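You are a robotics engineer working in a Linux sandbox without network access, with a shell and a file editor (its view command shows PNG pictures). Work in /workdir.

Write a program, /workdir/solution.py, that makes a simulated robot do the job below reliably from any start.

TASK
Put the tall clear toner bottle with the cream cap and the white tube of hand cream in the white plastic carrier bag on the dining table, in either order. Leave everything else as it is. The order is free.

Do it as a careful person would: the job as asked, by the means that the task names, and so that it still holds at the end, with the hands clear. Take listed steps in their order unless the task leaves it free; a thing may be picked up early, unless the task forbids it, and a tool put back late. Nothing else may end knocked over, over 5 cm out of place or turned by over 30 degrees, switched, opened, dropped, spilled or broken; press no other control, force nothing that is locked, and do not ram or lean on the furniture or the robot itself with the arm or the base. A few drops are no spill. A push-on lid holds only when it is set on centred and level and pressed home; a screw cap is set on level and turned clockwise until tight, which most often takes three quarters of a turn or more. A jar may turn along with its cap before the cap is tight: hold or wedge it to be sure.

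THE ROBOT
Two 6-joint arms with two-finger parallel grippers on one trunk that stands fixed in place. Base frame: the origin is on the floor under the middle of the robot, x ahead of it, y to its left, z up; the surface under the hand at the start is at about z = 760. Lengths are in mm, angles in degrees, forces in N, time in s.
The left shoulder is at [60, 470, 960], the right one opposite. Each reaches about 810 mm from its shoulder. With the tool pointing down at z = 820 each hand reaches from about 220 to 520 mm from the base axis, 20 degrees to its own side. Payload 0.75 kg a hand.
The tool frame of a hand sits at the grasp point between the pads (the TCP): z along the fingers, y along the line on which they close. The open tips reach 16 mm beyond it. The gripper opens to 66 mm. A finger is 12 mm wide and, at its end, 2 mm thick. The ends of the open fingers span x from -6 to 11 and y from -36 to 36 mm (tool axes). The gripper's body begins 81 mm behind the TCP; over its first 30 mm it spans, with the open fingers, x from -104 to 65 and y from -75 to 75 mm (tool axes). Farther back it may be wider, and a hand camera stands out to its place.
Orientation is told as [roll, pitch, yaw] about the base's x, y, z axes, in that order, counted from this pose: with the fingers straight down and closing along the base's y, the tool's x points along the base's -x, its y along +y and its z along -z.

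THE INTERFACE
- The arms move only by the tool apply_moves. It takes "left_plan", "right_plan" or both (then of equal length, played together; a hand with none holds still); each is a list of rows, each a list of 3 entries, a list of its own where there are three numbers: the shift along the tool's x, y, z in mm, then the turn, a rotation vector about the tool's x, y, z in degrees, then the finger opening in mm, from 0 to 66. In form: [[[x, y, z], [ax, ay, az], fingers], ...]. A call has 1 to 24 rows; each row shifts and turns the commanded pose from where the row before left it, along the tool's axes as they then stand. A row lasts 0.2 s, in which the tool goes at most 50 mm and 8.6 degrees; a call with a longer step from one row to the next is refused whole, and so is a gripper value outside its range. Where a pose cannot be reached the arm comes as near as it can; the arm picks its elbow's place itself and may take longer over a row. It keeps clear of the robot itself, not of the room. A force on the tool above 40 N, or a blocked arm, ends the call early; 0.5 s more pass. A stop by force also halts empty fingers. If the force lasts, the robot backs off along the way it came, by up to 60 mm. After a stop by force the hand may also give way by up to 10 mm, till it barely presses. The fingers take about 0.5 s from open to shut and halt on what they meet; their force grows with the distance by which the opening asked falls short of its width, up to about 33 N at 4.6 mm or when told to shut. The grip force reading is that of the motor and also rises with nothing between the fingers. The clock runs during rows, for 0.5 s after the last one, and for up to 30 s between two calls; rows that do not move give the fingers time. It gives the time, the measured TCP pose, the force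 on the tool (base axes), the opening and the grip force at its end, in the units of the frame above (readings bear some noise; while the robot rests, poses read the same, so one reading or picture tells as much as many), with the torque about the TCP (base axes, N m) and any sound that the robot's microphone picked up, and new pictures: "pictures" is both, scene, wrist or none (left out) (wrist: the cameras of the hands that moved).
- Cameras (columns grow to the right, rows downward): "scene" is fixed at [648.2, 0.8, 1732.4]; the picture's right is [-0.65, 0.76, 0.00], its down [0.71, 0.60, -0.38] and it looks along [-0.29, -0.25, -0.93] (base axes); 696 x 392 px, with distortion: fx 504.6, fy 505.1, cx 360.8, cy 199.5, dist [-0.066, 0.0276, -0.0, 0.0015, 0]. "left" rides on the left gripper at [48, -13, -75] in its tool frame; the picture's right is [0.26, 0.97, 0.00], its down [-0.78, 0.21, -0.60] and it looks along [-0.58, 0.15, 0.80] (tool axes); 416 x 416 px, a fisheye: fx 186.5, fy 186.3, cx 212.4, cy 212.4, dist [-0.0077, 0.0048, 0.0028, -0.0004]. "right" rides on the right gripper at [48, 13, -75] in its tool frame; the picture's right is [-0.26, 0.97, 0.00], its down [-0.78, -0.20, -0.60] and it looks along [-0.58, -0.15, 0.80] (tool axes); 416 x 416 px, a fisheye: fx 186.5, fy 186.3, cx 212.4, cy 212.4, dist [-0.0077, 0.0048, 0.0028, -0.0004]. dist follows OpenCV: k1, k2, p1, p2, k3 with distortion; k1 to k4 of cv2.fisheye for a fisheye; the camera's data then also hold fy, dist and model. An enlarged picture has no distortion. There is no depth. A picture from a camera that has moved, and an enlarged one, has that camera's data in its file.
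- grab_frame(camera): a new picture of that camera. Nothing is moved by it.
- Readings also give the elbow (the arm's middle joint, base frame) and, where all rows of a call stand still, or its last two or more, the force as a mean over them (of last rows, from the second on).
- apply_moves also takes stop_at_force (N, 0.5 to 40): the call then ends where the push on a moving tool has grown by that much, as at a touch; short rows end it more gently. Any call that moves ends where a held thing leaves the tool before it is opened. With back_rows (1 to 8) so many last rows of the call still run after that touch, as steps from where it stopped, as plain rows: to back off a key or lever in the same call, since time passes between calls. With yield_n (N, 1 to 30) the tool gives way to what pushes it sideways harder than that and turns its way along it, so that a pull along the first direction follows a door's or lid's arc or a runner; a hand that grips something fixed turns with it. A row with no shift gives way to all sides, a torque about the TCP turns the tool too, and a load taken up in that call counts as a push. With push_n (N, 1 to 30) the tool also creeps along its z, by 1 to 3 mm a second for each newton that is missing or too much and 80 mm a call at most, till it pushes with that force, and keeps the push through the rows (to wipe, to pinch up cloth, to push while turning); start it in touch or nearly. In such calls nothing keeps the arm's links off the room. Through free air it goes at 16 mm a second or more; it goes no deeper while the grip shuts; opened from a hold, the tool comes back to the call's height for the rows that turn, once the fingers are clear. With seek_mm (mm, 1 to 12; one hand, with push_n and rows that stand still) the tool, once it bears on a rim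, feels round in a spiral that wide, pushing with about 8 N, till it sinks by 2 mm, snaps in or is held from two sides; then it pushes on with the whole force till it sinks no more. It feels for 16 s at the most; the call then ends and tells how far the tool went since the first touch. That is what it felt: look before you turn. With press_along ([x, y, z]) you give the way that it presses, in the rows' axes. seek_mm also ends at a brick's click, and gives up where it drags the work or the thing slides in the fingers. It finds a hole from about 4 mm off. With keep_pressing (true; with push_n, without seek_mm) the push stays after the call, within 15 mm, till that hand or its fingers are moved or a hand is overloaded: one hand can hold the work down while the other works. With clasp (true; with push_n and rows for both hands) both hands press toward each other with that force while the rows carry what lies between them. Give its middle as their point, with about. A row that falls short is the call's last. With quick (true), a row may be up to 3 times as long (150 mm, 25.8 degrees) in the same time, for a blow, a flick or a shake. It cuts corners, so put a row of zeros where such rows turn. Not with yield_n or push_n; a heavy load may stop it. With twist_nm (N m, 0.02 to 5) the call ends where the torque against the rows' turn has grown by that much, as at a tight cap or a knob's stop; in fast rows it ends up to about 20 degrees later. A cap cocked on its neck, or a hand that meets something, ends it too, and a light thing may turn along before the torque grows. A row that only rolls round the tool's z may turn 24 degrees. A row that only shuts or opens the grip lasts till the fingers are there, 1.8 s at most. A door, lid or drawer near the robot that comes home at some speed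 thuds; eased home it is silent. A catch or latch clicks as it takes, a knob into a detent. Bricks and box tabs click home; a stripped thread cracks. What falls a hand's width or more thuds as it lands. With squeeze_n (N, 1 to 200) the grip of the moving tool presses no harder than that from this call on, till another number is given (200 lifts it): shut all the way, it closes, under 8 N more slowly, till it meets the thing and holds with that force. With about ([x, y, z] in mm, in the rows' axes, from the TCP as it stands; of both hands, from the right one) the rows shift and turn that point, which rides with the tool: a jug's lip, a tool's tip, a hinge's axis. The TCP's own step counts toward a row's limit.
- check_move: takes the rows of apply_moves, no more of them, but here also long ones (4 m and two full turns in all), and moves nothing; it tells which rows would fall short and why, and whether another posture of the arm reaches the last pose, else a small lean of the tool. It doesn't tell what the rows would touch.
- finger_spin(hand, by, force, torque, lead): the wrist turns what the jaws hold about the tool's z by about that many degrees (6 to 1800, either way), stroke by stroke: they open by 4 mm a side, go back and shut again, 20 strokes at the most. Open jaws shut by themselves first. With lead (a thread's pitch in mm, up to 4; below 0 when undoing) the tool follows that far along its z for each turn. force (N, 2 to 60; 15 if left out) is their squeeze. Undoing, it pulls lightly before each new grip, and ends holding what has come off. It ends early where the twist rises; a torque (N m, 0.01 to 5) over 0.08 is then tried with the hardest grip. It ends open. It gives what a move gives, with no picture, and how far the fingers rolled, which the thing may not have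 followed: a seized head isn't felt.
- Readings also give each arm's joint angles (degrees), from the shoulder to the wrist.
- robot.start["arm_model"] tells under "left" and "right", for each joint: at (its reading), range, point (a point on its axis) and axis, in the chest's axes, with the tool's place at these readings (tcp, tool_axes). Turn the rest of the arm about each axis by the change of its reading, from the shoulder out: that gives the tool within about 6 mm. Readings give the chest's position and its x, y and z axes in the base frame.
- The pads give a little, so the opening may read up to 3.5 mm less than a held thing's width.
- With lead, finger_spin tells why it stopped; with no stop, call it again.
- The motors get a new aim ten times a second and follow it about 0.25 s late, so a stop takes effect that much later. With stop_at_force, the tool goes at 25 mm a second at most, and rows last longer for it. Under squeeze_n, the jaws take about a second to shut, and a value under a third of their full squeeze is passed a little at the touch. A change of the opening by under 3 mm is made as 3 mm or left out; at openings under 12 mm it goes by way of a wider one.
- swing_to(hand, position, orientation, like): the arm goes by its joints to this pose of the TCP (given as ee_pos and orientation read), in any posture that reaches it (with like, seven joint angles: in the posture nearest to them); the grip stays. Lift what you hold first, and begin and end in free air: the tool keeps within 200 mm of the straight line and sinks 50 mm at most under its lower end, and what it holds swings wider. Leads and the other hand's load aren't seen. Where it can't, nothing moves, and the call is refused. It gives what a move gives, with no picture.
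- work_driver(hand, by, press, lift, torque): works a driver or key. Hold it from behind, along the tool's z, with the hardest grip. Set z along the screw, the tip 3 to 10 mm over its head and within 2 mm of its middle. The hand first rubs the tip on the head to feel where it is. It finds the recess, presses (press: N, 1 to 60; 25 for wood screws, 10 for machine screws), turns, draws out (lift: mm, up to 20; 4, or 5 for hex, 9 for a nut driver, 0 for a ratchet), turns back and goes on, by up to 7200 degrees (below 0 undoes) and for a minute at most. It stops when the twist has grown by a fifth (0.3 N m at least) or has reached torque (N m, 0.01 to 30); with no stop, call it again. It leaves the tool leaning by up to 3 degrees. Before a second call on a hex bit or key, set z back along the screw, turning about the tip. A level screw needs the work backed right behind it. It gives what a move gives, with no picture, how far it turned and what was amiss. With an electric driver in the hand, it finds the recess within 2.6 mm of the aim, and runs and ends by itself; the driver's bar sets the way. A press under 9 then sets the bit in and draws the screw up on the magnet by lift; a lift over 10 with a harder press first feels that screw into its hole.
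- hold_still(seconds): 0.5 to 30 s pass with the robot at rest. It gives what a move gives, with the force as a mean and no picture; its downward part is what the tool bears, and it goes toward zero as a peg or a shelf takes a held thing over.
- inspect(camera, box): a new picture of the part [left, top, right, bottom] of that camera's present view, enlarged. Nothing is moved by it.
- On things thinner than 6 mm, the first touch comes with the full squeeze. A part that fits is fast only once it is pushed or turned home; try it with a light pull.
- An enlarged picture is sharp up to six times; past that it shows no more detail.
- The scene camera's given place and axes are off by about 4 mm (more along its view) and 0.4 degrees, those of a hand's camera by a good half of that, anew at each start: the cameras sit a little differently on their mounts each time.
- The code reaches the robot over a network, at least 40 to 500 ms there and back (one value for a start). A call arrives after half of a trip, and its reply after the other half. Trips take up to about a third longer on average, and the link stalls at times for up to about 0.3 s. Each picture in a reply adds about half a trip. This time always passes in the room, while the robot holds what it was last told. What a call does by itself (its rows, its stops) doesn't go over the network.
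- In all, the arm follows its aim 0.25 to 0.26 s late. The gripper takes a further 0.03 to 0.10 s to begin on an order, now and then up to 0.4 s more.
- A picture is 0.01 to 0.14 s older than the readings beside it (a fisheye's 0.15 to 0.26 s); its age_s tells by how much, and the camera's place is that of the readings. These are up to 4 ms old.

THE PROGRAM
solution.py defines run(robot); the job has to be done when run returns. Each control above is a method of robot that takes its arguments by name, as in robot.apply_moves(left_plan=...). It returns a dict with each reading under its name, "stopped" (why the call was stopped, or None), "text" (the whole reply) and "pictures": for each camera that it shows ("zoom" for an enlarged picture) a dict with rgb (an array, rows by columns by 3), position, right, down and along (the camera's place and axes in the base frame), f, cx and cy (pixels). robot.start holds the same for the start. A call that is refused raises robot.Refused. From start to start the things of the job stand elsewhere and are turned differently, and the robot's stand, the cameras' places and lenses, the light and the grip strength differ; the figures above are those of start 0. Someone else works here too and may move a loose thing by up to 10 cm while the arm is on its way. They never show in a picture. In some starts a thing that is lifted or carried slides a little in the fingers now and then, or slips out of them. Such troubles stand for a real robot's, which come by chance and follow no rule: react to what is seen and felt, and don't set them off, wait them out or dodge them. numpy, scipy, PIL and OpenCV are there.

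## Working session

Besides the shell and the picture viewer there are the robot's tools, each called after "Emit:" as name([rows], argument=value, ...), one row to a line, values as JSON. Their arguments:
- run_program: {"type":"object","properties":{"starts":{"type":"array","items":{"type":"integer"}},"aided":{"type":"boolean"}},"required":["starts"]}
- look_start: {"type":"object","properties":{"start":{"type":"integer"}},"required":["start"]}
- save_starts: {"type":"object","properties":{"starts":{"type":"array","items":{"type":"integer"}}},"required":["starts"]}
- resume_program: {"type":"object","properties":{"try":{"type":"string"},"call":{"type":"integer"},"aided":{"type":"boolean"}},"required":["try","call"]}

Start 0 reads:
t: 0.0
left_ee_pos: [285.6, 52.1, 1044.8]
left_orientation: [0.7, 0.4, 0.0]
left_wrist_force: [-1.0, 1.5, -0.8]
left_moment: [-0.06, -0.07, 0.01]
left_gripper_width: 66.0
left_grasp_force: 0.0
left_joint angles: [61.6, 24.8, 0.0, 58.1, 0.1, 97.9, 61.6]
left_elbow: [145.2, 311.9, 1206.9]
right_ee_pos: [401.6, -349.0, 1089.1]
right_orientation: [0.0, 0.5, 0.1]
right_wrist_force: [-0.2, -0.3, 0.2]
right_moment: [-0.02, 0.07, 0.0]
right_gripper_width: 66.0
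right_grasp_force: 0.1
right_joint angles: [19.4, 1.2, 0.0, 83.1, 0.2, 96.3, 19.3]
right_elbow: [122.0, -447.9, 1258.9]
chest position: [-0.0, 0.1, 960.0]
chest axes: [[1.0, 0.0, 0.0], [0.0, 1.0, 0.0], [0.0, 0.0, 1.0]]
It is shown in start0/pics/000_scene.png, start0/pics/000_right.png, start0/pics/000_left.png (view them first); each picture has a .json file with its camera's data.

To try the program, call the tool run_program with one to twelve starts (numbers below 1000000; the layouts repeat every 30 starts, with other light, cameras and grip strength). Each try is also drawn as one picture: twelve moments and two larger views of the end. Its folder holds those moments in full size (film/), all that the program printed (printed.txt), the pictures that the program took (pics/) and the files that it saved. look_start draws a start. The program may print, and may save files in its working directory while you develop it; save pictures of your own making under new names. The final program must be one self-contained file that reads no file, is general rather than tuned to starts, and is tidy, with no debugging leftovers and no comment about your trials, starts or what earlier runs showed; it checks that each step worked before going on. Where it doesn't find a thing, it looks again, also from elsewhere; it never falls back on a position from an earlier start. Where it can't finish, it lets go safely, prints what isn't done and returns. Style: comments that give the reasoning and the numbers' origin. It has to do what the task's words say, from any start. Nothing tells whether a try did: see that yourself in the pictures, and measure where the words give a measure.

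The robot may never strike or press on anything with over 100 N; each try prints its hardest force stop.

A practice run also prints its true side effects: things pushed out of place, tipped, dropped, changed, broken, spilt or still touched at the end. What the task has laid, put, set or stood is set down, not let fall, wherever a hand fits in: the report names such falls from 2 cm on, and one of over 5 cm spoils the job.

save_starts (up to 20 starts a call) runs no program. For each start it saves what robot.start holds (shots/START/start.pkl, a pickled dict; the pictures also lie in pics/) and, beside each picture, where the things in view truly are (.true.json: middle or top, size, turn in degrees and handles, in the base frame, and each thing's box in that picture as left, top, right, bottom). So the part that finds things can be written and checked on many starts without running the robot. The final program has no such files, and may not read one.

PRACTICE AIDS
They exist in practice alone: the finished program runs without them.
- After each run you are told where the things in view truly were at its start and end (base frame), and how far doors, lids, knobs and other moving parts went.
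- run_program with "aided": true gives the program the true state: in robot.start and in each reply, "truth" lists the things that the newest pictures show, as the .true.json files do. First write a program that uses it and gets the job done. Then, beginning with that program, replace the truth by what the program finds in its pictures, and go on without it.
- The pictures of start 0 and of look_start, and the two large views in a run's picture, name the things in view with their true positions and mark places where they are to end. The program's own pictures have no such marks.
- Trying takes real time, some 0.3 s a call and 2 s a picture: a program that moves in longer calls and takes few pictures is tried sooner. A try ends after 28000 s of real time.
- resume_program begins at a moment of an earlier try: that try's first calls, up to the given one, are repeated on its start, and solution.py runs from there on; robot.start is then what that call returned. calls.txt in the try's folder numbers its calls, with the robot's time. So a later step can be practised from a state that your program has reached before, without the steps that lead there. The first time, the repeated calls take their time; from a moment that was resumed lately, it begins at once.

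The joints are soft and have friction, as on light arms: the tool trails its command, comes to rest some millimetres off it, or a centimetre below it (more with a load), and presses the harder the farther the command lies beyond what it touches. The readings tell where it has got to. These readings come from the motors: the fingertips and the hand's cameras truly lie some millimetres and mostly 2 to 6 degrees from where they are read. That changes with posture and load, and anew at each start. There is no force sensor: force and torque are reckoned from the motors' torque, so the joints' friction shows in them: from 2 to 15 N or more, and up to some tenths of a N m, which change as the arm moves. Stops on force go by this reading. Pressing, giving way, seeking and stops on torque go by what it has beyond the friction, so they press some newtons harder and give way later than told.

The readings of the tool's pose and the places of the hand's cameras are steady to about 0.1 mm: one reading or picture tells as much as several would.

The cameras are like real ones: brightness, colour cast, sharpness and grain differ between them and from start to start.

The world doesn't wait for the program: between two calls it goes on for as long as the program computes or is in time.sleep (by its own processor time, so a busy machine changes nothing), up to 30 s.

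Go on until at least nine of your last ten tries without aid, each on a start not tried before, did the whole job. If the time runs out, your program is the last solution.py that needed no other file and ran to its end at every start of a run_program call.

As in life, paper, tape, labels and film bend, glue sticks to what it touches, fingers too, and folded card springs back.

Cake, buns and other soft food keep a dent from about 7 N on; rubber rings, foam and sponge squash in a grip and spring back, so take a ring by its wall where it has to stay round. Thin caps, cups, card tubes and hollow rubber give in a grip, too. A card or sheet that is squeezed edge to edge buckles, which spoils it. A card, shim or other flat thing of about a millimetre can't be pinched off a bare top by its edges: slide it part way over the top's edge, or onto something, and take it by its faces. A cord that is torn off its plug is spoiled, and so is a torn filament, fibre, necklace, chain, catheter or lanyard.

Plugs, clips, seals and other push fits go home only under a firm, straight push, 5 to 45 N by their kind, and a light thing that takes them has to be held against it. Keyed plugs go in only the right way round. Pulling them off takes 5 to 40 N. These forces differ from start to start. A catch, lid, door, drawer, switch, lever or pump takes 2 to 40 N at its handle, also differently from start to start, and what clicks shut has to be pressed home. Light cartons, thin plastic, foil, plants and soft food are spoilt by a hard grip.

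```bash
cd /workdir; ls -laR . | head -50; cat start0/pics/*.json; nproc; free -g; python3 -c "import cv2, numpy, scipy; print(cv2.__version__, numpy.__version__, scipy.__version__)"; pip list 2>/dev/null
```

```text
.:
total 16
drwxr-xr-x  4 agent agent 4096 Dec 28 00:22 .
drwxr-xr-x 22 root  root  4096 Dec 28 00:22 ..
drwxr-xr-x  2 agent agent 4096 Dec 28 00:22 pics
drwxr-xr-x  3 agent agent 4096 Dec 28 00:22 start0

./pics:
total 8
drwxr-xr-x 2 agent agent 4096 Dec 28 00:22 .
drwxr-xr-x 4 agent agent 4096 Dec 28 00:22 ..

./start0:
total 12
drwxr-xr-x 3 agent agent 4096 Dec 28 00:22 .
drwxr-xr-x 4 agent agent 4096 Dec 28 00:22 ..
drwxr-xr-x 2 agent agent 4096 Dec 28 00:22 pics

./start0/pics:
total 736
drwxr-xr-x 2 agent agent   4096 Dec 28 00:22 .
drwxr-xr-x 3 agent agent   4096 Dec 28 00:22 ..
-rw-r--r-- 1 agent agent    269 Jan  1  1970 000_left.json
-rw-r--r-- 1 agent agent 190556 Jan  1  1970 000_left.png
-rw-r--r-- 1 agent agent    275 Jan  1  1970 000_right.json
-rw-r--r-- 1 agent agent 204401 Jan  1  1970 000_right.png
-rw-r--r-- 1 agent agent    269 Jan  1  1970 000_scene.json
-rw-r--r-- 1 agent agent 335283 Jan  1  1970 000_scene.png
{"position": [238.9, 38.5, 1119.8], "right": [-0.2544, 0.967, 0.0136], "down": [0.7807, 0.197, 0.593], "along": [0.5708, 0.1615, -0.8051], "f": 186.5, "cx": 212.4, "cy": 212.4, "fy": 186.3, "dist": [-0.0077, 0.0048, 0.0028, -0.0004], "model": "fisheye", "age_s": 0.228}{"position": [354.7, -336.8, 1164.2], "right": [0.2551, 0.9669, -0.0028], "down": [0.782, -0.2046, 0.5887], "along": [0.5686, -0.1523, -0.8083], "f": 186.5, "cx": 212.4, "cy": 212.4, "fy": 186.3, "dist": [-0.0077, 0.0048, 0.0028, -0.0004], "model": "fisheye", "age_s": 0.203}{"position": [648.2, 0.8, 1732.4], "right": [-0.6473, 0.7622, 0.0], "down": [0.7052, 0.5988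, -0.3796], "along": [-0.2894, -0.2457, -0.9251], "f": 504.6, "cx": 360.8, "cy": 199.5, "fy": 505.1, "dist": [-0.066, 0.0276, -0.0, 0.0015, 0], "model": "radial", "age_s": 0.067}2
               total        used        free      shared  buff/cache   available
Mem:               3           0           3           0           0           3
Swap:              0           0           0
4.12.0 2.3.5 1.16.1
```

View /workdir/start0/pics/000_scene.png

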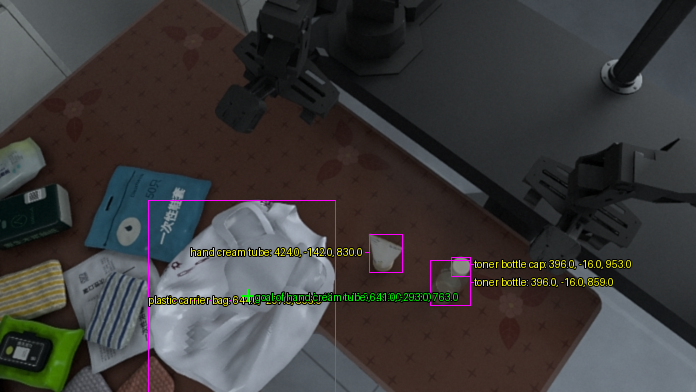

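View /workdir/start0/pics/000_right.png

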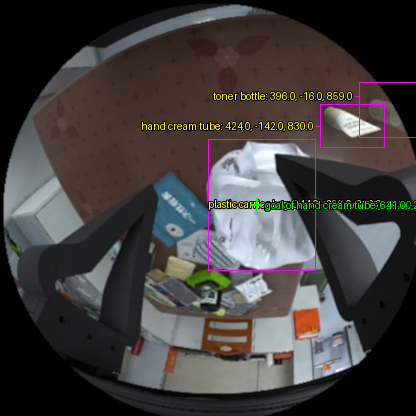

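View /workdir/start0/pics/000_left.png

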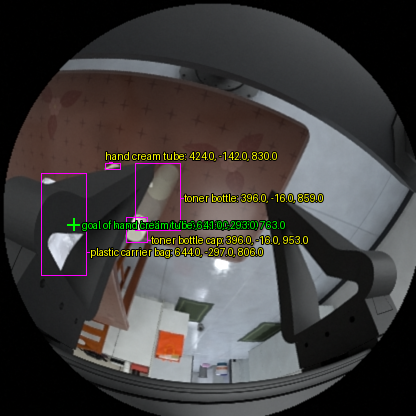

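Emit:
save_starts(starts=[0,1,2,3,4,5,6,7,8,9,10,11,12,13,14,15,16,17,18,19])

```text
shots/0: start.pkl, pics/000_scene.true.json, pics/000_right.true.json, pics/000_left.true.json
shots/1: start.pkl, pics/000_scene.true.json, pics/000_right.true.json, pics/000_left.true.json
shots/2: start.pkl, pics/000_scene.true.json, pics/000_right.true.json, pics/000_left.true.json
shots/3: start.pkl, pics/000_scene.true.json, pics/000_right.true.json, pics/000_left.true.json
shots/4: start.pkl, pics/000_scene.true.json, pics/000_right.true.json, pics/000_left.true.json
shots/5: start.pkl, pics/000_scene.true.json, pics/000_right.true.json, pics/000_left.true.json
shots/6: start.pkl, pics/000_scene.true.json, pics/000_right.true.json, pics/000_left.true.json
shots/7: start.pkl, pics/000_scene.true.json, pics/000_right.true.json, pics/000_left.true.json
shots/8: start.pkl, pics/000_scene.true.json, pics/000_right.true.json, pics/000_left.true.json
shots/9: start.pkl, pics/000_scene.true.json, pics/000_right.true.json, pics/000_left.true.json
shots/10: start.pkl, pics/000_scene.true.json, pics/000_right.true.json, pics/000_left.true.json
shots/11: start.pkl, pics/000_scene.true.json, pics/000_right.true.json, pics/000_left.true.json
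shots/12: start.pkl, pics/000_scene.true.json, pics/000_right.true.json, pics/000_left.true.json
shots/13: start.pkl, pics/000_scene.true.json, pics/000_right.true.json, pics/000_left.true.json
shots/14: start.pkl, pics/000_scene.true.json, pics/000_right.true.json, pics/000_left.true.json
shots/15: start.pkl, pics/000_scene.true.json, pics/000_right.true.json, pics/000_left.true.json
shots/16: start.pkl, pics/000_scene.true.json, pics/000_right.true.json, pics/000_left.true.json
shots/17: start.pkl, pics/000_scene.true.json, pics/000_right.true.json, pics/000_left.true.json
shots/18: start.pkl, pics/000_scene.true.json, pics/000_right.true.json, pics/000_left.true.json
shots/19: start.pkl, pics/000_scene.true.json, pics/000_right.true.json, pics/000_left.true.json
```

Emit:
look_start(start=1)

```text
t: 0.0
left_ee_pos: [326.2, 139.3, 1045.1]
left_orientation: [0.6, 0.4, -0.1]
left_wrist_force: [-0.3, 0.3, -0.2]
left_moment: [-0.04, -0.01, -0.01]
left_gripper_width: 66.0
left_grasp_force: 0.0
left_joint angles: [51.2, 13.3, 0.0, 75.4, 0.0, 92.0, 51.1]
left_elbow: [140.0, 371.1, 1237.9]
right_ee_pos: [324.8, -142.2, 1045.5]
right_orientation: [-0.5, 0.5, 0.1]
right_wrist_force: [0.1, 0.3, -0.8]
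right_moment: [0.02, 0.02, 0.01]
right_gripper_width: 66.0
right_grasp_force: 0.0
right_joint angles: [51.0, 12.6, 0.0, 76.3, 0.1, 91.7, 50.9]
right_elbow: [138.0, -374.1, 1239.7]
chest position: [0.0, -0.1, 960.1]
chest axes: [[1.0, 0.0, 0.0], [0.0, 1.0, 0.0], [0.0, 0.0, 1.0]]
pictures: runs/002_start1/pics/000_scene.png, runs/002_start1/pics/000_right.png, runs/002_start1/pics/000_left.png
```

Emit:
save_starts(starts=[20,21,22,23,24,25,26,27,28,29,30,31,32,33,34,35,36,37,38,39])

```text
shots/20: start.pkl, pics/000_scene.true.json, pics/000_right.true.json, pics/000_left.true.json
shots/21: start.pkl, pics/000_scene.true.json, pics/000_right.true.json, pics/000_left.true.json
shots/22: start.pkl, pics/000_scene.true.json, pics/000_right.true.json, pics/000_left.true.json
shots/23: start.pkl, pics/000_scene.true.json, pics/000_right.true.json, pics/000_left.true.json
shots/24: start.pkl, pics/000_scene.true.json, pics/000_right.true.json, pics/000_left.true.json
shots/25: start.pkl, pics/000_scene.true.json, pics/000_right.true.json, pics/000_left.true.json
shots/26: start.pkl, pics/000_scene.true.json, pics/000_right.true.json, pics/000_left.true.json
shots/27: start.pkl, pics/000_scene.true.json, pics/000_right.true.json, pics/000_left.true.json
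shots/28: start.pkl, pics/000_scene.true.json, pics/000_right.true.json, pics/000_left.true.json
shots/29: start.pkl, pics/000_scene.true.json, pics/000_right.true.json, pics/000_left.true.json
shots/30: start.pkl, pics/000_scene.true.json, pics/000_right.true.json, pics/000_left.true.json
shots/31: start.pkl, pics/000_scene.true.json, pics/000_right.true.json, pics/000_left.true.json
shots/32: start.pkl, pics/000_scene.true.json, pics/000_right.true.json, pics/000_left.true.json
shots/33: start.pkl, pics/000_scene.true.json, pics/000_right.true.json, pics/000_left.true.json
shots/34: start.pkl, pics/000_scene.true.json, pics/000_right.true.json, pics/000_left.true.json
shots/35: start.pkl, pics/000_scene.true.json, pics/000_right.true.json, pics/000_left.true.json
shots/36: start.pkl, pics/000_scene.true.json, pics/000_right.true.json, pics/000_left.true.json
shots/37: start.pkl, pics/000_scene.true.json, pics/000_right.true.json, pics/000_left.true.json
shots/38: start.pkl, pics/000_scene.true.json, pics/000_right.true.json, pics/000_left.true.json
shots/39: start.pkl, pics/000_scene.true.json, pics/000_right.true.json, pics/000_left.true.json
```

```bash
cd /workdir; ls shots/0 shots/0/pics; cat shots/0/pics/000_scene.true.json; echo; cat shots/0/pics/000_left.true.json; echo; python3 -c "
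import pickle
d=pickle.load(open('shots/0/start.pkl','rb'))
for k,v in d.items():
    if k=='pictures':
        for c,p in v.items():
            print(c,{a:(b.shape if a=='rgb' else b) for a,b in p.items()})
    else: print(k,repr(v))
"
```

```text
shots/0:
pics
start.pkl

shots/0/pics:
000_left.json
000_left.png
000_left.true.json
000_right.json
000_right.png
000_right.true.json
000_scene.json
000_scene.png
000_scene.true.json
{"time_s": 0.0, "things": [{"name": "toner bottle", "centre": [396.0, -16.0, 859.0], "size": [48.0, 48.0, 198.0], "yaw": 67.0, "tilt": 0, "foot_top_z": [760.0, 958.0], "box": [430, 260, 470, 305]}, {"name": "plastic carrier bag", "centre": [644.0, -297.0, 806.0], "corners": [[787.0, -384.0, 817.0], [773.0, -158.0, 831.0], [510.0, -191.0, 831.0], [514.0, -412.0, 801.0]], "top_z": 860.0, "box": [148, 200, 335, 399]}, {"name": "hand cream tube", "centre": [424.0, -142.0, 830.0], "size": [62.0, 40.0, 140.0], "yaw": -74.0, "tilt": 0, "foot_top_z": [760.0, 900.0], "box": [369, 234, 402, 272]}, {"name": "toner bottle cap", "centre": [396.0, -16.0, 953.0], "size": [28.0, 28.0, 16.0], "yaw": 67.0, "tilt": 0, "foot_top_z": [945.0, 961.0], "box": [451, 257, 470, 276]}]}
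{"time_s": 0.0, "things": [{"name": "toner bottle", "centre": [396.0, -16.0, 859.0], "size": [48.0, 48.0, 198.0], "yaw": 67.0, "tilt": 0, "foot_top_z": [760.0, 958.0], "box": [135, 163, 180, 230]}, {"name": "plastic carrier bag", "centre": [644.0, -297.0, 806.0], "corners": [[787.0, -384.0, 817.0], [773.0, -158.0, 831.0], [510.0, -191.0, 831.0], [514.0, -412.0, 801.0]], "top_z": 860.0, "box": [41, 173, 86, 275]}, {"name": "hand cream tube", "centre": [424.0, -142.0, 830.0], "size": [62.0, 40.0, 140.0], "yaw": -74.0, "tilt": 0, "foot_top_z": [760.0, 900.0], "box": [105, 163, 120, 169]}, {"name": "toner bottle cap", "centre": [396.0, -16.0, 953.0], "size": [28.0, 28.0, 16.0], "yaw": 67.0, "tilt": 0, "foot_top_z": [945.0, 961.0], "box": [126, 217, 147, 242]}]}
stopped None
text 't: 0.0\nleft_ee_pos: [285.6, 52.1, 1044.8]\nleft_orientation: [0.7, 0.4, 0.0]\nleft_wrist_force: [-1.0, 1.5, -0.8]\nleft_moment: [-0.06, -0.07, 0.01]\nleft_gripper_width: 66.0\nleft_grasp_force: 0.0\nleft_joint angles: [61.6, 24.8, 0.0, 58.1, 0.1, 97.9, 61.6]\nleft_elbow: [145.2, 311.9, 1206.9]\nright_ee_pos: [401.6, -349.0, 1089.1]\nright_orientation: [0.0, 0.5, 0.1]\nright_wrist_force: [-0.2, -0.3, 0.2]\nright_moment: [-0.02, 0.07, 0.0]\nright_gripper_width: 66.0\nright_grasp_force: 0.1\nright_joint angles: [19.4, 1.2, 0.0, 83.1, 0.2, 96.3, 19.3]\nright_elbow: [122.0, -447.9, 1258.9]\nchest position: [-0.0, 0.1, 960.0]\nchest axes: [[1.0, 0.0, 0.0], [0.0, 1.0, 0.0], [0.0, 0.0, 1.0]]'
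t 0.0
left_ee_pos [285.6, 52.1, 1044.8]
left_orientation [0.7, 0.4, 0.0]
left_wrist_force [-1.0, 1.5, -0.8]
left_moment [-0.06, -0.07, 0.01]
left_gripper_width 66.0
left_grasp_force 0.0
left_joint angles [61.6, 24.8, 0.0, 58.1, 0.1, 97.9, 61.6]
left_elbow [145.2, 311.9, 1206.9]
right_ee_pos [401.6, -349.0, 1089.1]
right_orientation [0.0, 0.5, 0.1]
right_wrist_force [-0.2, -0.3, 0.2]
right_moment [-0.02, 0.07, 0.0]
right_gripper_width 66.0
right_grasp_force 0.1
right_joint angles [19.4, 1.2, 0.0, 83.1, 0.2, 96.3, 19.3]
right_elbow [122.0, -447.9, 1258.9]
chest position [-0.0, 0.1, 960.0]
chest axes [[1.0, 0.0, 0.0], [0.0, 1.0, 0.0], [0.0, 0.0, 1.0]]
scene {'position': array([6.4820e+02, 8.0000e-01, 1.7324e+03]), 'right': array([-0.6473,  0.7622,  0.    ]), 'down': array([ 0.7052,  0.5988, -0.3796]), 'along': array([-0.2894, -0.2457, -0.9251]), 'f': 504.6, 'cx': 360.8, 'cy': 199.5, 'fy': 505.1, 'dist': array([-0.066 ,  0.0276, -0.    ,  0.0015,  0.    ]), 'model': 'radial', 'age_s': 0.067, 'rgb': (392, 696, 3)}
right {'position': array([ 354.7, -336.8, 1164.2]), 'right': array([ 0.2551,  0.9669, -0.0028]), 'down': array([ 0.782 , -0.2046,  0.5887]), 'along': array([ 0.5686, -0.1523, -0.8083]), 'f': 186.5, 'cx': 212.4, 'cy': 212.4, 'fy': 186.3, 'dist': array([-0.0077,  0.0048,  0.0028, -0.0004]), 'model': 'fisheye', 'age_s': 0.203, 'rgb': (416, 416, 3)}
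left {'position': array([ 238.9,   38.5, 1119.8]), 'right': array([-0.2544,  0.967 ,  0.0136]), 'down': array([0.7807, 0.197 , 0.593 ]), 'along': array([ 0.5708,  0.1615, -0.8051]), 'f': 186.5, 'cx': 212.4, 'cy': 212.4, 'fy': 186.3, 'dist': array([-0.0077,  0.0048,  0.0028, -0.0004]), 'model': 'fisheye', 'age_s': 0.228, 'rgb': (416, 416, 3)}
arm_model {'left': {'at': [61.63, 24.8, 0.0, 58.11, 0.07, 97.88, 61.56], 'range': [[-175.0, 175.0], [-104.0, 70.0], [0.0, 0.0], [2.0, 178.0], [-175.0, 175.0], [-105.0, 126.0], [-175.0, 175.0]], 'point': [[60.0, 470.0, -48.0], [60.0, 470.0, 0.0], [60.0, 470.0, 0.0], [145.5, 311.7, 247.4], [239.8, 137.1, 272.0], [286.9, 49.7, 284.4], [286.1, 51.0, 179.6]], 'axis': [[0.0, 0.0, -1.0], [0.8799, 0.4751, 0.0], [0.0, 0.0, 0.0], [0.8799, 0.4751, 0.0], [-0.4715, 0.8732, -0.1234], [0.88, 0.475, -0.0012], [0.0076, -0.0116, 0.9999]], 'slides': [False, False, False, False, False, False, False], 'tcp': [285.5, 52.1, 84.7], 'tool_axes': [[-1.0, 0.0006, 0.0068], [0.0007, 0.9999, 0.0116], [-0.0068, 0.0116, -0.9999]]}, 'right': {'at': [19.4, 1.19, 0.0, 83.06, 0.16, 96.32, 19.25], 'range': [[-175.0, 175.0], [-104.0, 70.0], [0.0, 0.0], [2.0, 178.0], [-175.0, 175.0], [-105.0, 126.0], [-175.0, 175.0]], 'point': [[60.0, -470.0, -48.1], [60.0, -470.0, 0.0], [60.0, -470.0, 0.0], [122.0, -448.2, 298.7], [309.7, -382.1, 318.7], [403.6, -349.0, 328.8], [402.5, -349.1, 224.0]], 'axis': [[0.0, 0.0, 1.0], [-0.3321, 0.9433, 0.0], [0.0, 0.0, 0.0], [-0.3321, 0.9433, 0.0], [0.9385, 0.3304, 0.1002], [-0.3323, 0.9432, 0.0027], [-0.0104, -0.0008, -0.9999]], 'slides': [False, False, False, False, False, False, False], 'tcp': [401.6, -349.2, 129.0], 'tool_axes': [[-1.0, -0.002, 0.0096], [-0.002, 1.0, -0.0008], [-0.0096, -0.0008, -1.0]]}}
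```

```bash
cd /workdir; mkdir -p tmp; cat > tmp/ov.py <<'E'
import pickle, json, numpy as np, cv2
for s in range(40):
    d=pickle.load(open(f'shots/{s}/start.pkl','rb'))
    th={}
    for c in ['scene','left','right']:
        for t in json.load(open(f'shots/{s}/pics/000_{c}.true.json'))['things']:
            th[t['name']]=t
    b=th.get('toner bottle');t=th.get('hand cream tube');g=th.get('plastic carrier bag')
    print(s,'B',b['centre'],b['size'],'T',t['centre'],t['size'],t['yaw'],t['tilt'],'G',g['centre'],g['top_z'],'L',d['left_ee_pos'],'R',d['right_ee_pos'], [k for k in th if k not in ('toner bottle','hand cream tube','plastic carrier bag','toner bottle cap')])
    print('     ',g['corners'], d['pictures']['scene']['position'], d['chest position'])
for k in range(4):
    ims=[]
    for s in range(k*9,k*9+9):
        d=pickle.load(open(f'shots/{s}/start.pkl','rb'))
        im=d['pictures']['scene']['rgb'][:,:,::-1].copy()
        cv2.putText(im,str(s),(5,25),0,0.9,(0,255,255),2)
        ims.append(im)
    cv2.imwrite(f'tmp/ov{k}.png',np.vstack([np.hstack(ims[i*3:i*3+3]) for i in range(3)]))
E
python3 tmp/ov.py
```

```text
0 B [396.0, -16.0, 859.0] [48.0, 48.0, 198.0] T [424.0, -142.0, 830.0] [62.0, 40.0, 140.0] -74.0 0 G [644.0, -297.0, 806.0] 860.0 L [285.6, 52.1, 1044.8] R [401.6, -349.0, 1089.1] []
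      [[787.0, -384.0, 817.0], [773.0, -158.0, 831.0], [510.0, -191.0, 831.0], [514.0, -412.0, 801.0]] [6.4820e+02 8.0000e-01 1.7324e+03] [-0.0, 0.1, 960.0]
1 B [308.0, 142.0, 859.0] [48.0, 48.0, 198.0] T [427.0, 162.0, 830.0] [62.0, 40.0, 140.0] 10.0 0 G [644.0, -247.0, 806.0] 860.0 L [326.2, 139.3, 1045.1] R [324.8, -142.2, 1045.5] []
      [[787.0, -334.0, 817.0], [773.0, -108.0, 831.0], [510.0, -141.0, 831.0], [514.0, -362.0, 801.0]] [ 325.9 -202.9 1835.7] [0.0, -0.1, 960.1]
2 B [315.0, -31.0, 859.0] [48.0, 48.0, 198.0] T [412.0, 188.0, 830.0] [62.0, 40.0, 140.0] 104.0 0 G [644.0, -247.0, 806.0] 860.0 L [327.1, 136.0, 1044.9] R [300.9, -187.3, 1118.2] []
      [[787.0, -334.0, 817.0], [773.0, -108.0, 831.0], [510.0, -141.0, 831.0], [514.0, -362.0, 801.0]] [ 626.3   16.2 1818.6] [0.2, -0.1, 959.9]
3 B [366.0, 18.0, 859.0] [48.0, 48.0, 198.0] T [342.0, 132.0, 830.0] [62.0, 40.0, 140.0] 53.0 0 G [644.0, -198.0, 806.0] 860.0 L [272.1, 99.6, 1082.6] R [312.4, -166.7, 1046.2] []
      [[787.0, -284.0, 817.0], [773.0, -58.0, 831.0], [510.0, -91.0, 831.0], [514.0, -312.0, 801.0]] [ 334.4 -176.4 1809.8] [-0.1, 0.3, 960.2]
4 B [558.0, -20.0, 859.0] [48.0, 48.0, 198.0] T [452.0, 84.0, 830.0] [62.0, 40.0, 140.0] -89.0 0 G [694.0, -247.0, 806.0] 860.0 L [339.2, 102.3, 1044.5] R [264.5, -118.5, 1087.4] []
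      [[837.0, -334.0, 817.0], [823.0, -108.0, 831.0], [560.0, -141.0, 831.0], [564.0, -362.0, 801.0]] [ 741.3 -389.5 2068.1] [-0.1, -0.1, 960.0]
5 B [403.0, -85.0, 859.0] [48.0, 48.0, 198.0] T [440.0, 86.0, 830.0] [62.0, 40.0, 140.0] 54.0 0 G [644.0, -248.0, 806.0] 860.0 L [285.7, 48.3, 1044.2] R [286.2, -208.9, 1126.0] []
      [[787.0, -334.0, 817.0], [773.0, -108.0, 831.0], [510.0, -141.0, 831.0], [514.0, -362.0, 801.0]] [ 592.5 -287.1 1748.8] [-0.3, 0.0, 960.2]
6 B [240.0, 154.0, 859.0] [48.0, 48.0, 198.0] T [506.0, -37.0, 830.0] [62.0, 40.0, 140.0] 160.0 0 G [644.0, -247.0, 806.0] 860.0 L [269.3, 107.8, 1087.6] R [351.9, -225.7, 1046.2] []
      [[787.0, -334.0, 817.0], [773.0, -108.0, 831.0], [510.0, -141.0, 831.0], [514.0, -362.0, 801.0]] [ 418.2  282.6 1814.1] [-0.1, -0.2, 959.9]
7 B [281.0, 61.0, 859.0] [48.0, 48.0, 198.0] T [357.0, -64.0, 830.0] [62.0, 40.0, 140.0] -115.0 0 G [644.0, -297.0, 806.0] 860.0 L [283.9, 61.5, 1043.3] R [330.7, -256.7, 1114.5] []
      [[787.0, -384.0, 817.0], [773.0, -158.0, 831.0], [510.0, -191.0, 831.0], [514.0, -412.0, 801.0]] [ 532.  -262.7 1818.1] [-0.1, -0.1, 960.0]
8 B [372.0, 99.0, 859.0] [48.0, 48.0, 198.0] T [418.0, -51.0, 830.0] [62.0, 40.0, 140.0] 170.0 0 G [644.0, -297.0, 806.0] 860.0 L [284.2, 58.7, 1045.2] R [308.8, -173.7, 1091.1] []
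      [[787.0, -384.0, 817.0], [773.0, -158.0, 831.0], [510.0, -191.0, 831.0], [514.0, -412.0, 801.0]] [ 601.1 -320.6 1767.2] [0.2, 0.0, 960.0]
9 B [434.0, 20.0, 859.0] [48.0, 48.0, 198.0] T [410.0, 139.0, 830.0] [62.0, 40.0, 140.0] -70.0 0 G [644.0, -247.0, 806.0] 860.0 L [274.7, 92.8, 1102.7] R [317.6, -156.6, 1045.1] []
      [[787.0, -334.0, 817.0], [773.0, -108.0, 831.0], [510.0, -141.0, 831.0], [514.0, -362.0, 801.0]] [ 371.6 -142.8 1810.2] [-0.2, 0.1, 959.9]
10 B [257.0, 5.0, 859.0] [48.0, 48.0, 198.0] T [464.0, 71.0, 830.0] [62.0, 40.0, 140.0] 121.0 0 G [644.0, -297.0, 806.0] 860.0 L [342.3, 92.2, 1044.8] R [383.4, -239.5, 1046.3] []
      [[787.0, -384.0, 817.0], [773.0, -158.0, 831.0], [510.0, -191.0, 831.0], [514.0, -412.0, 801.0]] [ 383.1 -351.1 2187.4] [0.1, 0.0, 960.0]
11 B [242.0, 140.0, 859.0] [48.0, 48.0, 198.0] T [357.0, 240.0, 830.0] [62.0, 40.0, 140.0] -37.0 0 G [644.0, -248.0, 806.0] 860.0 L [303.6, 183.3, 1124.1] R [283.5, -60.7, 1044.5] []
      [[787.0, -334.0, 817.0], [773.0, -108.0, 831.0], [510.0, -141.0, 831.0], [514.0, -362.0, 801.0]] [ 314.7 -178.6 1876.8] [0.1, 0.1, 960.1]
12 B [383.0, 131.0, 859.0] [48.0, 48.0, 198.0] T [515.0, 217.0, 830.0] [62.0, 40.0, 140.0] 109.0 0 G [644.0, -247.0, 806.0] 860.0 L [317.9, 156.8, 1045.6] R [281.8, -68.9, 1045.0] []
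      [[787.0, -334.0, 817.0], [773.0, -108.0, 831.0], [510.0, -141.0, 831.0], [514.0, -362.0, 801.0]] [ 122.6 -137.4 1790.7] [-0.1, 0.1, 960.0]
13 B [473.0, 78.0, 859.0] [48.0, 48.0, 198.0] T [519.0, 199.0, 830.0] [62.0, 40.0, 140.0] -147.0 0 G [694.0, -247.0, 806.0] 860.0 L [334.2, 117.5, 1044.4] R [313.8, -164.6, 1076.3] []
      [[837.0, -334.0, 817.0], [823.0, -108.0, 831.0], [560.0, -141.0, 831.0], [564.0, -362.0, 801.0]] [ 577.   -26.8 1820.6] [0.1, -0.1, 960.1]
14 B [414.0, 25.0, 859.0] [48.0, 48.0, 198.0] T [441.0, 116.0, 830.0] [62.0, 40.0, 140.0] 11.0 0 G [644.0, -247.0, 806.0] 860.0 L [263.1, 121.6, 1080.4] R [266.8, -113.4, 1082.7] []
      [[787.0, -334.0, 817.0], [773.0, -108.0, 831.0], [510.0, -141.0, 831.0], [514.0, -362.0, 801.0]] [ 100.1  -96.8 1747.6] [0.1, 0.0, 960.1]
15 B [257.0, 74.0, 859.0] [48.0, 48.0, 198.0] T [332.0, 97.0, 830.0] [62.0, 40.0, 140.0] -71.0 0 G [644.0, -247.0, 806.0] 860.0 L [267.2, 114.9, 1081.0] R [325.7, -139.8, 1045.2] []
      [[787.0, -334.0, 817.0], [773.0, -108.0, 831.0], [510.0, -141.0, 831.0], [514.0, -362.0, 801.0]] [ 236.8 -322.1 2178.5] [-0.2, -0.1, 960.1]
16 B [396.0, 98.0, 859.0] [48.0, 48.0, 198.0] T [544.0, 137.0, 830.0] [62.0, 40.0, 140.0] -53.0 0 G [644.0, -247.0, 806.0] 860.0 L [258.8, 131.8, 1113.1] R [317.6, -156.5, 1045.8] []
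      [[787.0, -334.0, 817.0], [773.0, -108.0, 831.0], [510.0, -141.0, 831.0], [514.0, -362.0, 801.0]] [ 481.5  -89.7 1815.8] [0.1, 0.1, 960.0]
17 B [219.0, 11.0, 859.0] [48.0, 48.0, 198.0] T [532.0, 81.0, 830.0] [62.0, 40.0, 140.0] -93.0 0 G [644.0, -297.0, 806.0] 860.0 L [333.7, 119.2, 1044.6] R [385.9, -251.5, 1045.7] []
      [[787.0, -384.0, 817.0], [773.0, -158.0, 831.0], [510.0, -191.0, 831.0], [514.0, -412.0, 801.0]] [ 330.8  -25.4 1881.9] [0.1, 0.3, 959.9]
18 B [262.0, 100.0, 859.0] [48.0, 48.0, 198.0] T [521.0, 278.0, 830.0] [62.0, 40.0, 140.0] -112.0 0 G [644.0, -197.0, 806.0] 860.0 L [320.8, 150.2, 1046.1] R [341.8, -91.2, 1044.8] []
      [[787.0, -284.0, 817.0], [773.0, -58.0, 831.0], [510.0, -91.0, 831.0], [514.0, -312.0, 801.0]] [ 251.9  168.7 1871.6] [0.2, -0.1, 960.0]
19 B [341.0, -7.0, 859.0] [48.0, 48.0, 198.0] T [545.0, 3.0, 830.0] [62.0, 40.0, 140.0] -23.0 0 G [644.0, -248.0, 806.0] 860.0 L [279.1, 80.5, 1087.9] R [280.6, -216.6, 1156.5] []
      [[787.0, -334.0, 817.0], [773.0, -108.0, 831.0], [510.0, -141.0, 831.0], [514.0, -362.0, 801.0]] [ 540.  -141.7 1797.2] [-0.1, -0.0, 960.0]
20 B [389.0, 298.0, 859.0] [48.0, 48.0, 198.0] T [527.0, 289.0, 830.0] [62.0, 40.0, 140.0] -144.0 0 G [644.0, -198.0, 806.0] 860.0 L [360.9, 334.3, 1072.0] R [288.7, -29.2, 1044.1] []
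      [[787.0, -284.0, 817.0], [773.0, -58.0, 831.0], [510.0, -91.0, 831.0], [514.0, -312.0, 801.0]] [ 574.5 -179.4 1786.9] [-0.0, 0.0, 959.9]
21 B [356.0, 122.0, 859.0] [48.0, 48.0, 198.0] T [345.0, 227.0, 830.0] [62.0, 40.0, 140.0] -71.0 0 G [644.0, -247.0, 806.0] 860.0 L [365.9, 202.8, 1045.5] R [336.6, -109.9, 1044.8] []
      [[787.0, -334.0, 817.0], [773.0, -108.0, 831.0], [510.0, -141.0, 831.0], [514.0, -362.0, 801.0]] [ 109.3 -135.5 1806.7] [0.1, 0.1, 960.0]
22 B [418.0, 102.0, 859.0] [48.0, 48.0, 198.0] T [585.0, 80.0, 830.0] [62.0, 40.0, 140.0] -91.0 0 G [644.0, -247.0, 806.0] 860.0 L [340.1, 99.1, 1044.9] R [327.3, -135.4, 1045.6] []
      [[787.0, -334.0, 817.0], [773.0, -108.0, 831.0], [510.0, -141.0, 831.0], [514.0, -362.0, 801.0]] [ 459.5 -147.7 1797.4] [0.1, -0.1, 959.9]
23 B [398.0, 128.0, 859.0] [48.0, 48.0, 198.0] T [475.0, -47.0, 830.0] [62.0, 40.0, 140.0] 97.0 0 G [644.0, -298.0, 806.0] 860.0 L [340.7, 95.1, 1043.9] R [298.5, -191.0, 1131.6] []
      [[787.0, -384.0, 817.0], [773.0, -158.0, 831.0], [510.0, -191.0, 831.0], [514.0, -412.0, 801.0]] [ 549.1  192.  1776.4] [-0.1, 0.1, 960.1]
24 B [306.0, -112.0, 859.0] [48.0, 48.0, 198.0] T [474.0, 38.0, 830.0] [62.0, 40.0, 140.0] -179.0 0 G [644.0, -248.0, 806.0] 860.0 L [289.1, 27.4, 1043.8] R [293.8, -198.4, 1104.6] []
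      [[787.0, -334.0, 817.0], [773.0, -108.0, 831.0], [510.0, -141.0, 831.0], [514.0, -362.0, 801.0]] [ 294.1 -113.6 1829. ] [-0.1, -0.0, 960.2]
25 B [257.0, 119.0, 859.0] [48.0, 48.0, 198.0] T [445.0, 1.0, 830.0] [62.0, 40.0, 140.0] -4.0 0 G [644.0, -197.0, 806.0] 860.0 L [328.8, 131.7, 1044.9] R [313.9, -163.7, 1045.4] []
      [[787.0, -284.0, 817.0], [773.0, -58.0, 831.0], [510.0, -91.0, 831.0], [514.0, -312.0, 801.0]] [ 171.9  -99.6 1835.8] [-0.1, 0.0, 959.9]
26 B [237.0, -47.0, 859.0] [48.0, 48.0, 198.0] T [499.0, 11.0, 830.0] [62.0, 40.0, 140.0] -100.0 0 G [644.0, -247.0, 806.0] 860.0 L [341.0, 96.6, 1044.8] R [362.1, -209.8, 1046.0] []
      [[787.0, -334.0, 817.0], [773.0, -108.0, 831.0], [510.0, -141.0, 831.0], [514.0, -362.0, 801.0]] [ 363.3   16.8 1851.1] [-0.2, -0.1, 960.1]
27 B [367.0, 43.0, 859.0] [48.0, 48.0, 198.0] T [351.0, 198.0, 830.0] [62.0, 40.0, 140.0] -25.0 0 G [644.0, -297.0, 806.0] 860.0 L [330.7, 127.5, 1045.2] R [265.8, -116.1, 1078.9] []
      [[787.0, -384.0, 817.0], [773.0, -158.0, 831.0], [510.0, -191.0, 831.0], [514.0, -412.0, 801.0]] [ 501.8 -319.3 1808.6] [0.0, -0.0, 959.9]
28 B [298.0, 20.0, 859.0] [48.0, 48.0, 198.0] T [448.0, 119.0, 830.0] [62.0, 40.0, 140.0] -143.0 0 G [644.0, -197.0, 806.0] 860.0 L [267.5, 112.8, 1102.8] R [313.7, -164.7, 1088.2] []
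      [[787.0, -284.0, 817.0], [773.0, -58.0, 831.0], [510.0, -91.0, 831.0], [514.0, -312.0, 801.0]] [ 357.4 -151.  1829. ] [0.0, 0.0, 959.9]
29 B [333.0, -114.0, 859.0] [48.0, 48.0, 198.0] T [513.0, 66.0, 830.0] [62.0, 40.0, 140.0] 93.0 0 G [644.0, -247.0, 806.0] 860.0 L [283.7, 59.8, 1045.0] R [305.9, -178.8, 1090.4] []
      [[787.0, -334.0, 817.0], [773.0, -108.0, 831.0], [510.0, -141.0, 831.0], [514.0, -362.0, 801.0]] [ 329.    14.7 1822.6] [0.0, 0.1, 960.0]
30 B [396.0, -16.0, 859.0] [48.0, 48.0, 198.0] T [424.0, -142.0, 830.0] [62.0, 40.0, 140.0] -74.0 0 G [644.0, -298.0, 806.0] 860.0 L [285.8, 51.4, 1044.6] R [290.2, -202.8, 1121.2] []
      [[787.0, -384.0, 817.0], [773.0, -158.0, 831.0], [510.0, -191.0, 831.0], [514.0, -412.0, 801.0]] [ 652.3 -234.  1751.6] [-0.0, 0.1, 960.2]
31 B [308.0, 142.0, 859.0] [48.0, 48.0, 198.0] T [427.0, 162.0, 830.0] [62.0, 40.0, 140.0] 10.0 0 G [644.0, -247.0, 806.0] 860.0 L [260.7, 128.2, 1077.8] R [263.9, -121.0, 1073.1] []
      [[787.0, -334.0, 817.0], [773.0, -108.0, 831.0], [510.0, -141.0, 831.0], [514.0, -362.0, 801.0]] [ 389.5 -264.9 1820.2] [-0.0, 0.0, 960.1]
32 B [315.0, -31.0, 859.0] [48.0, 48.0, 198.0] T [412.0, 188.0, 830.0] [62.0, 40.0, 140.0] 104.0 0 G [644.0, -247.0, 806.0] 860.0 L [268.4, 110.9, 1067.6] R [330.1, -127.7, 1045.4] []
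      [[787.0, -334.0, 817.0], [773.0, -108.0, 831.0], [510.0, -141.0, 831.0], [514.0, -362.0, 801.0]] [ 184.2  131.2 1834.6] [0.1, 0.0, 960.2]
33 B [366.0, 18.0, 859.0] [48.0, 48.0, 198.0] T [342.0, 132.0, 830.0] [62.0, 40.0, 140.0] 53.0 0 G [644.0, -197.0, 806.0] 860.0 L [267.6, 111.7, 1092.4] R [327.4, -134.9, 1045.5] []
      [[787.0, -284.0, 817.0], [773.0, -58.0, 831.0], [510.0, -91.0, 831.0], [514.0, -312.0, 801.0]] [ 533.8 -266.7 1768.9] [0.1, 0.0, 960.0]
34 B [558.0, -20.0, 859.0] [48.0, 48.0, 198.0] T [452.0, 84.0, 830.0] [62.0, 40.0, 140.0] -89.0 0 G [694.0, -247.0, 806.0] 860.0 L [334.6, 115.3, 1044.8] R [300.0, -188.6, 1111.1] []
      [[837.0, -334.0, 817.0], [823.0, -108.0, 831.0], [560.0, -141.0, 831.0], [564.0, -362.0, 801.0]] [ 584.5 -124.4 1790.4] [0.1, -0.0, 960.2]
35 B [403.0, -85.0, 859.0] [48.0, 48.0, 198.0] T [440.0, 86.0, 830.0] [62.0, 40.0, 140.0] 54.0 0 G [644.0, -248.0, 806.0] 860.0 L [337.2, 108.3, 1044.5] R [312.8, -166.0, 1046.4] []
      [[787.0, -334.0, 817.0], [773.0, -108.0, 831.0], [510.0, -141.0, 831.0], [514.0, -362.0, 801.0]] [ 656.9  -21.5 1762.8] [0.0, -0.1, 960.0]
36 B [240.0, 154.0, 859.0] [48.0, 48.0, 198.0] T [506.0, -37.0, 830.0] [62.0, 40.0, 140.0] 160.0 0 G [644.0, -248.0, 806.0] 860.0 L [335.9, 112.6, 1045.4] R [356.7, -217.8, 1070.6] []
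      [[787.0, -334.0, 817.0], [773.0, -108.0, 831.0], [510.0, -141.0, 831.0], [514.0, -362.0, 801.0]] [ 460.1 -299.  1824.6] [-0.1, 0.2, 960.1]
37 B [281.0, 61.0, 859.0] [48.0, 48.0, 198.0] T [357.0, -64.0, 830.0] [62.0, 40.0, 140.0] -115.0 0 G [644.0, -298.0, 806.0] 860.0 L [285.5, 52.7, 1043.6] R [365.0, -272.7, 1091.5] []
      [[787.0, -384.0, 817.0], [773.0, -158.0, 831.0], [510.0, -191.0, 831.0], [514.0, -412.0, 801.0]] [ 645.  -233.7 1789. ] [0.1, 0.1, 959.8]
38 B [372.0, 99.0, 859.0] [48.0, 48.0, 198.0] T [418.0, -51.0, 830.0] [62.0, 40.0, 140.0] 170.0 0 G [644.0, -297.0, 806.0] 860.0 L [284.5, 58.2, 1045.1] R [366.2, -202.1, 1045.9] []
      [[787.0, -384.0, 817.0], [773.0, -158.0, 831.0], [510.0, -191.0, 831.0], [514.0, -412.0, 801.0]] [ 362.1 -160.  1829.4] [0.1, 0.1, 959.8]
39 B [434.0, 20.0, 859.0] [48.0, 48.0, 198.0] T [410.0, 139.0, 830.0] [62.0, 40.0, 140.0] -70.0 0 G [644.0, -248.0, 806.0] 860.0 L [280.7, 72.7, 1073.3] R [366.4, -201.1, 1045.4] []
      [[787.0, -334.0, 817.0], [773.0, -108.0, 831.0], [510.0, -141.0, 831.0], [514.0, -362.0, 801.0]] [ 374.7 -503.4 2069.7] [0.0, 0.0, 960.0]
```

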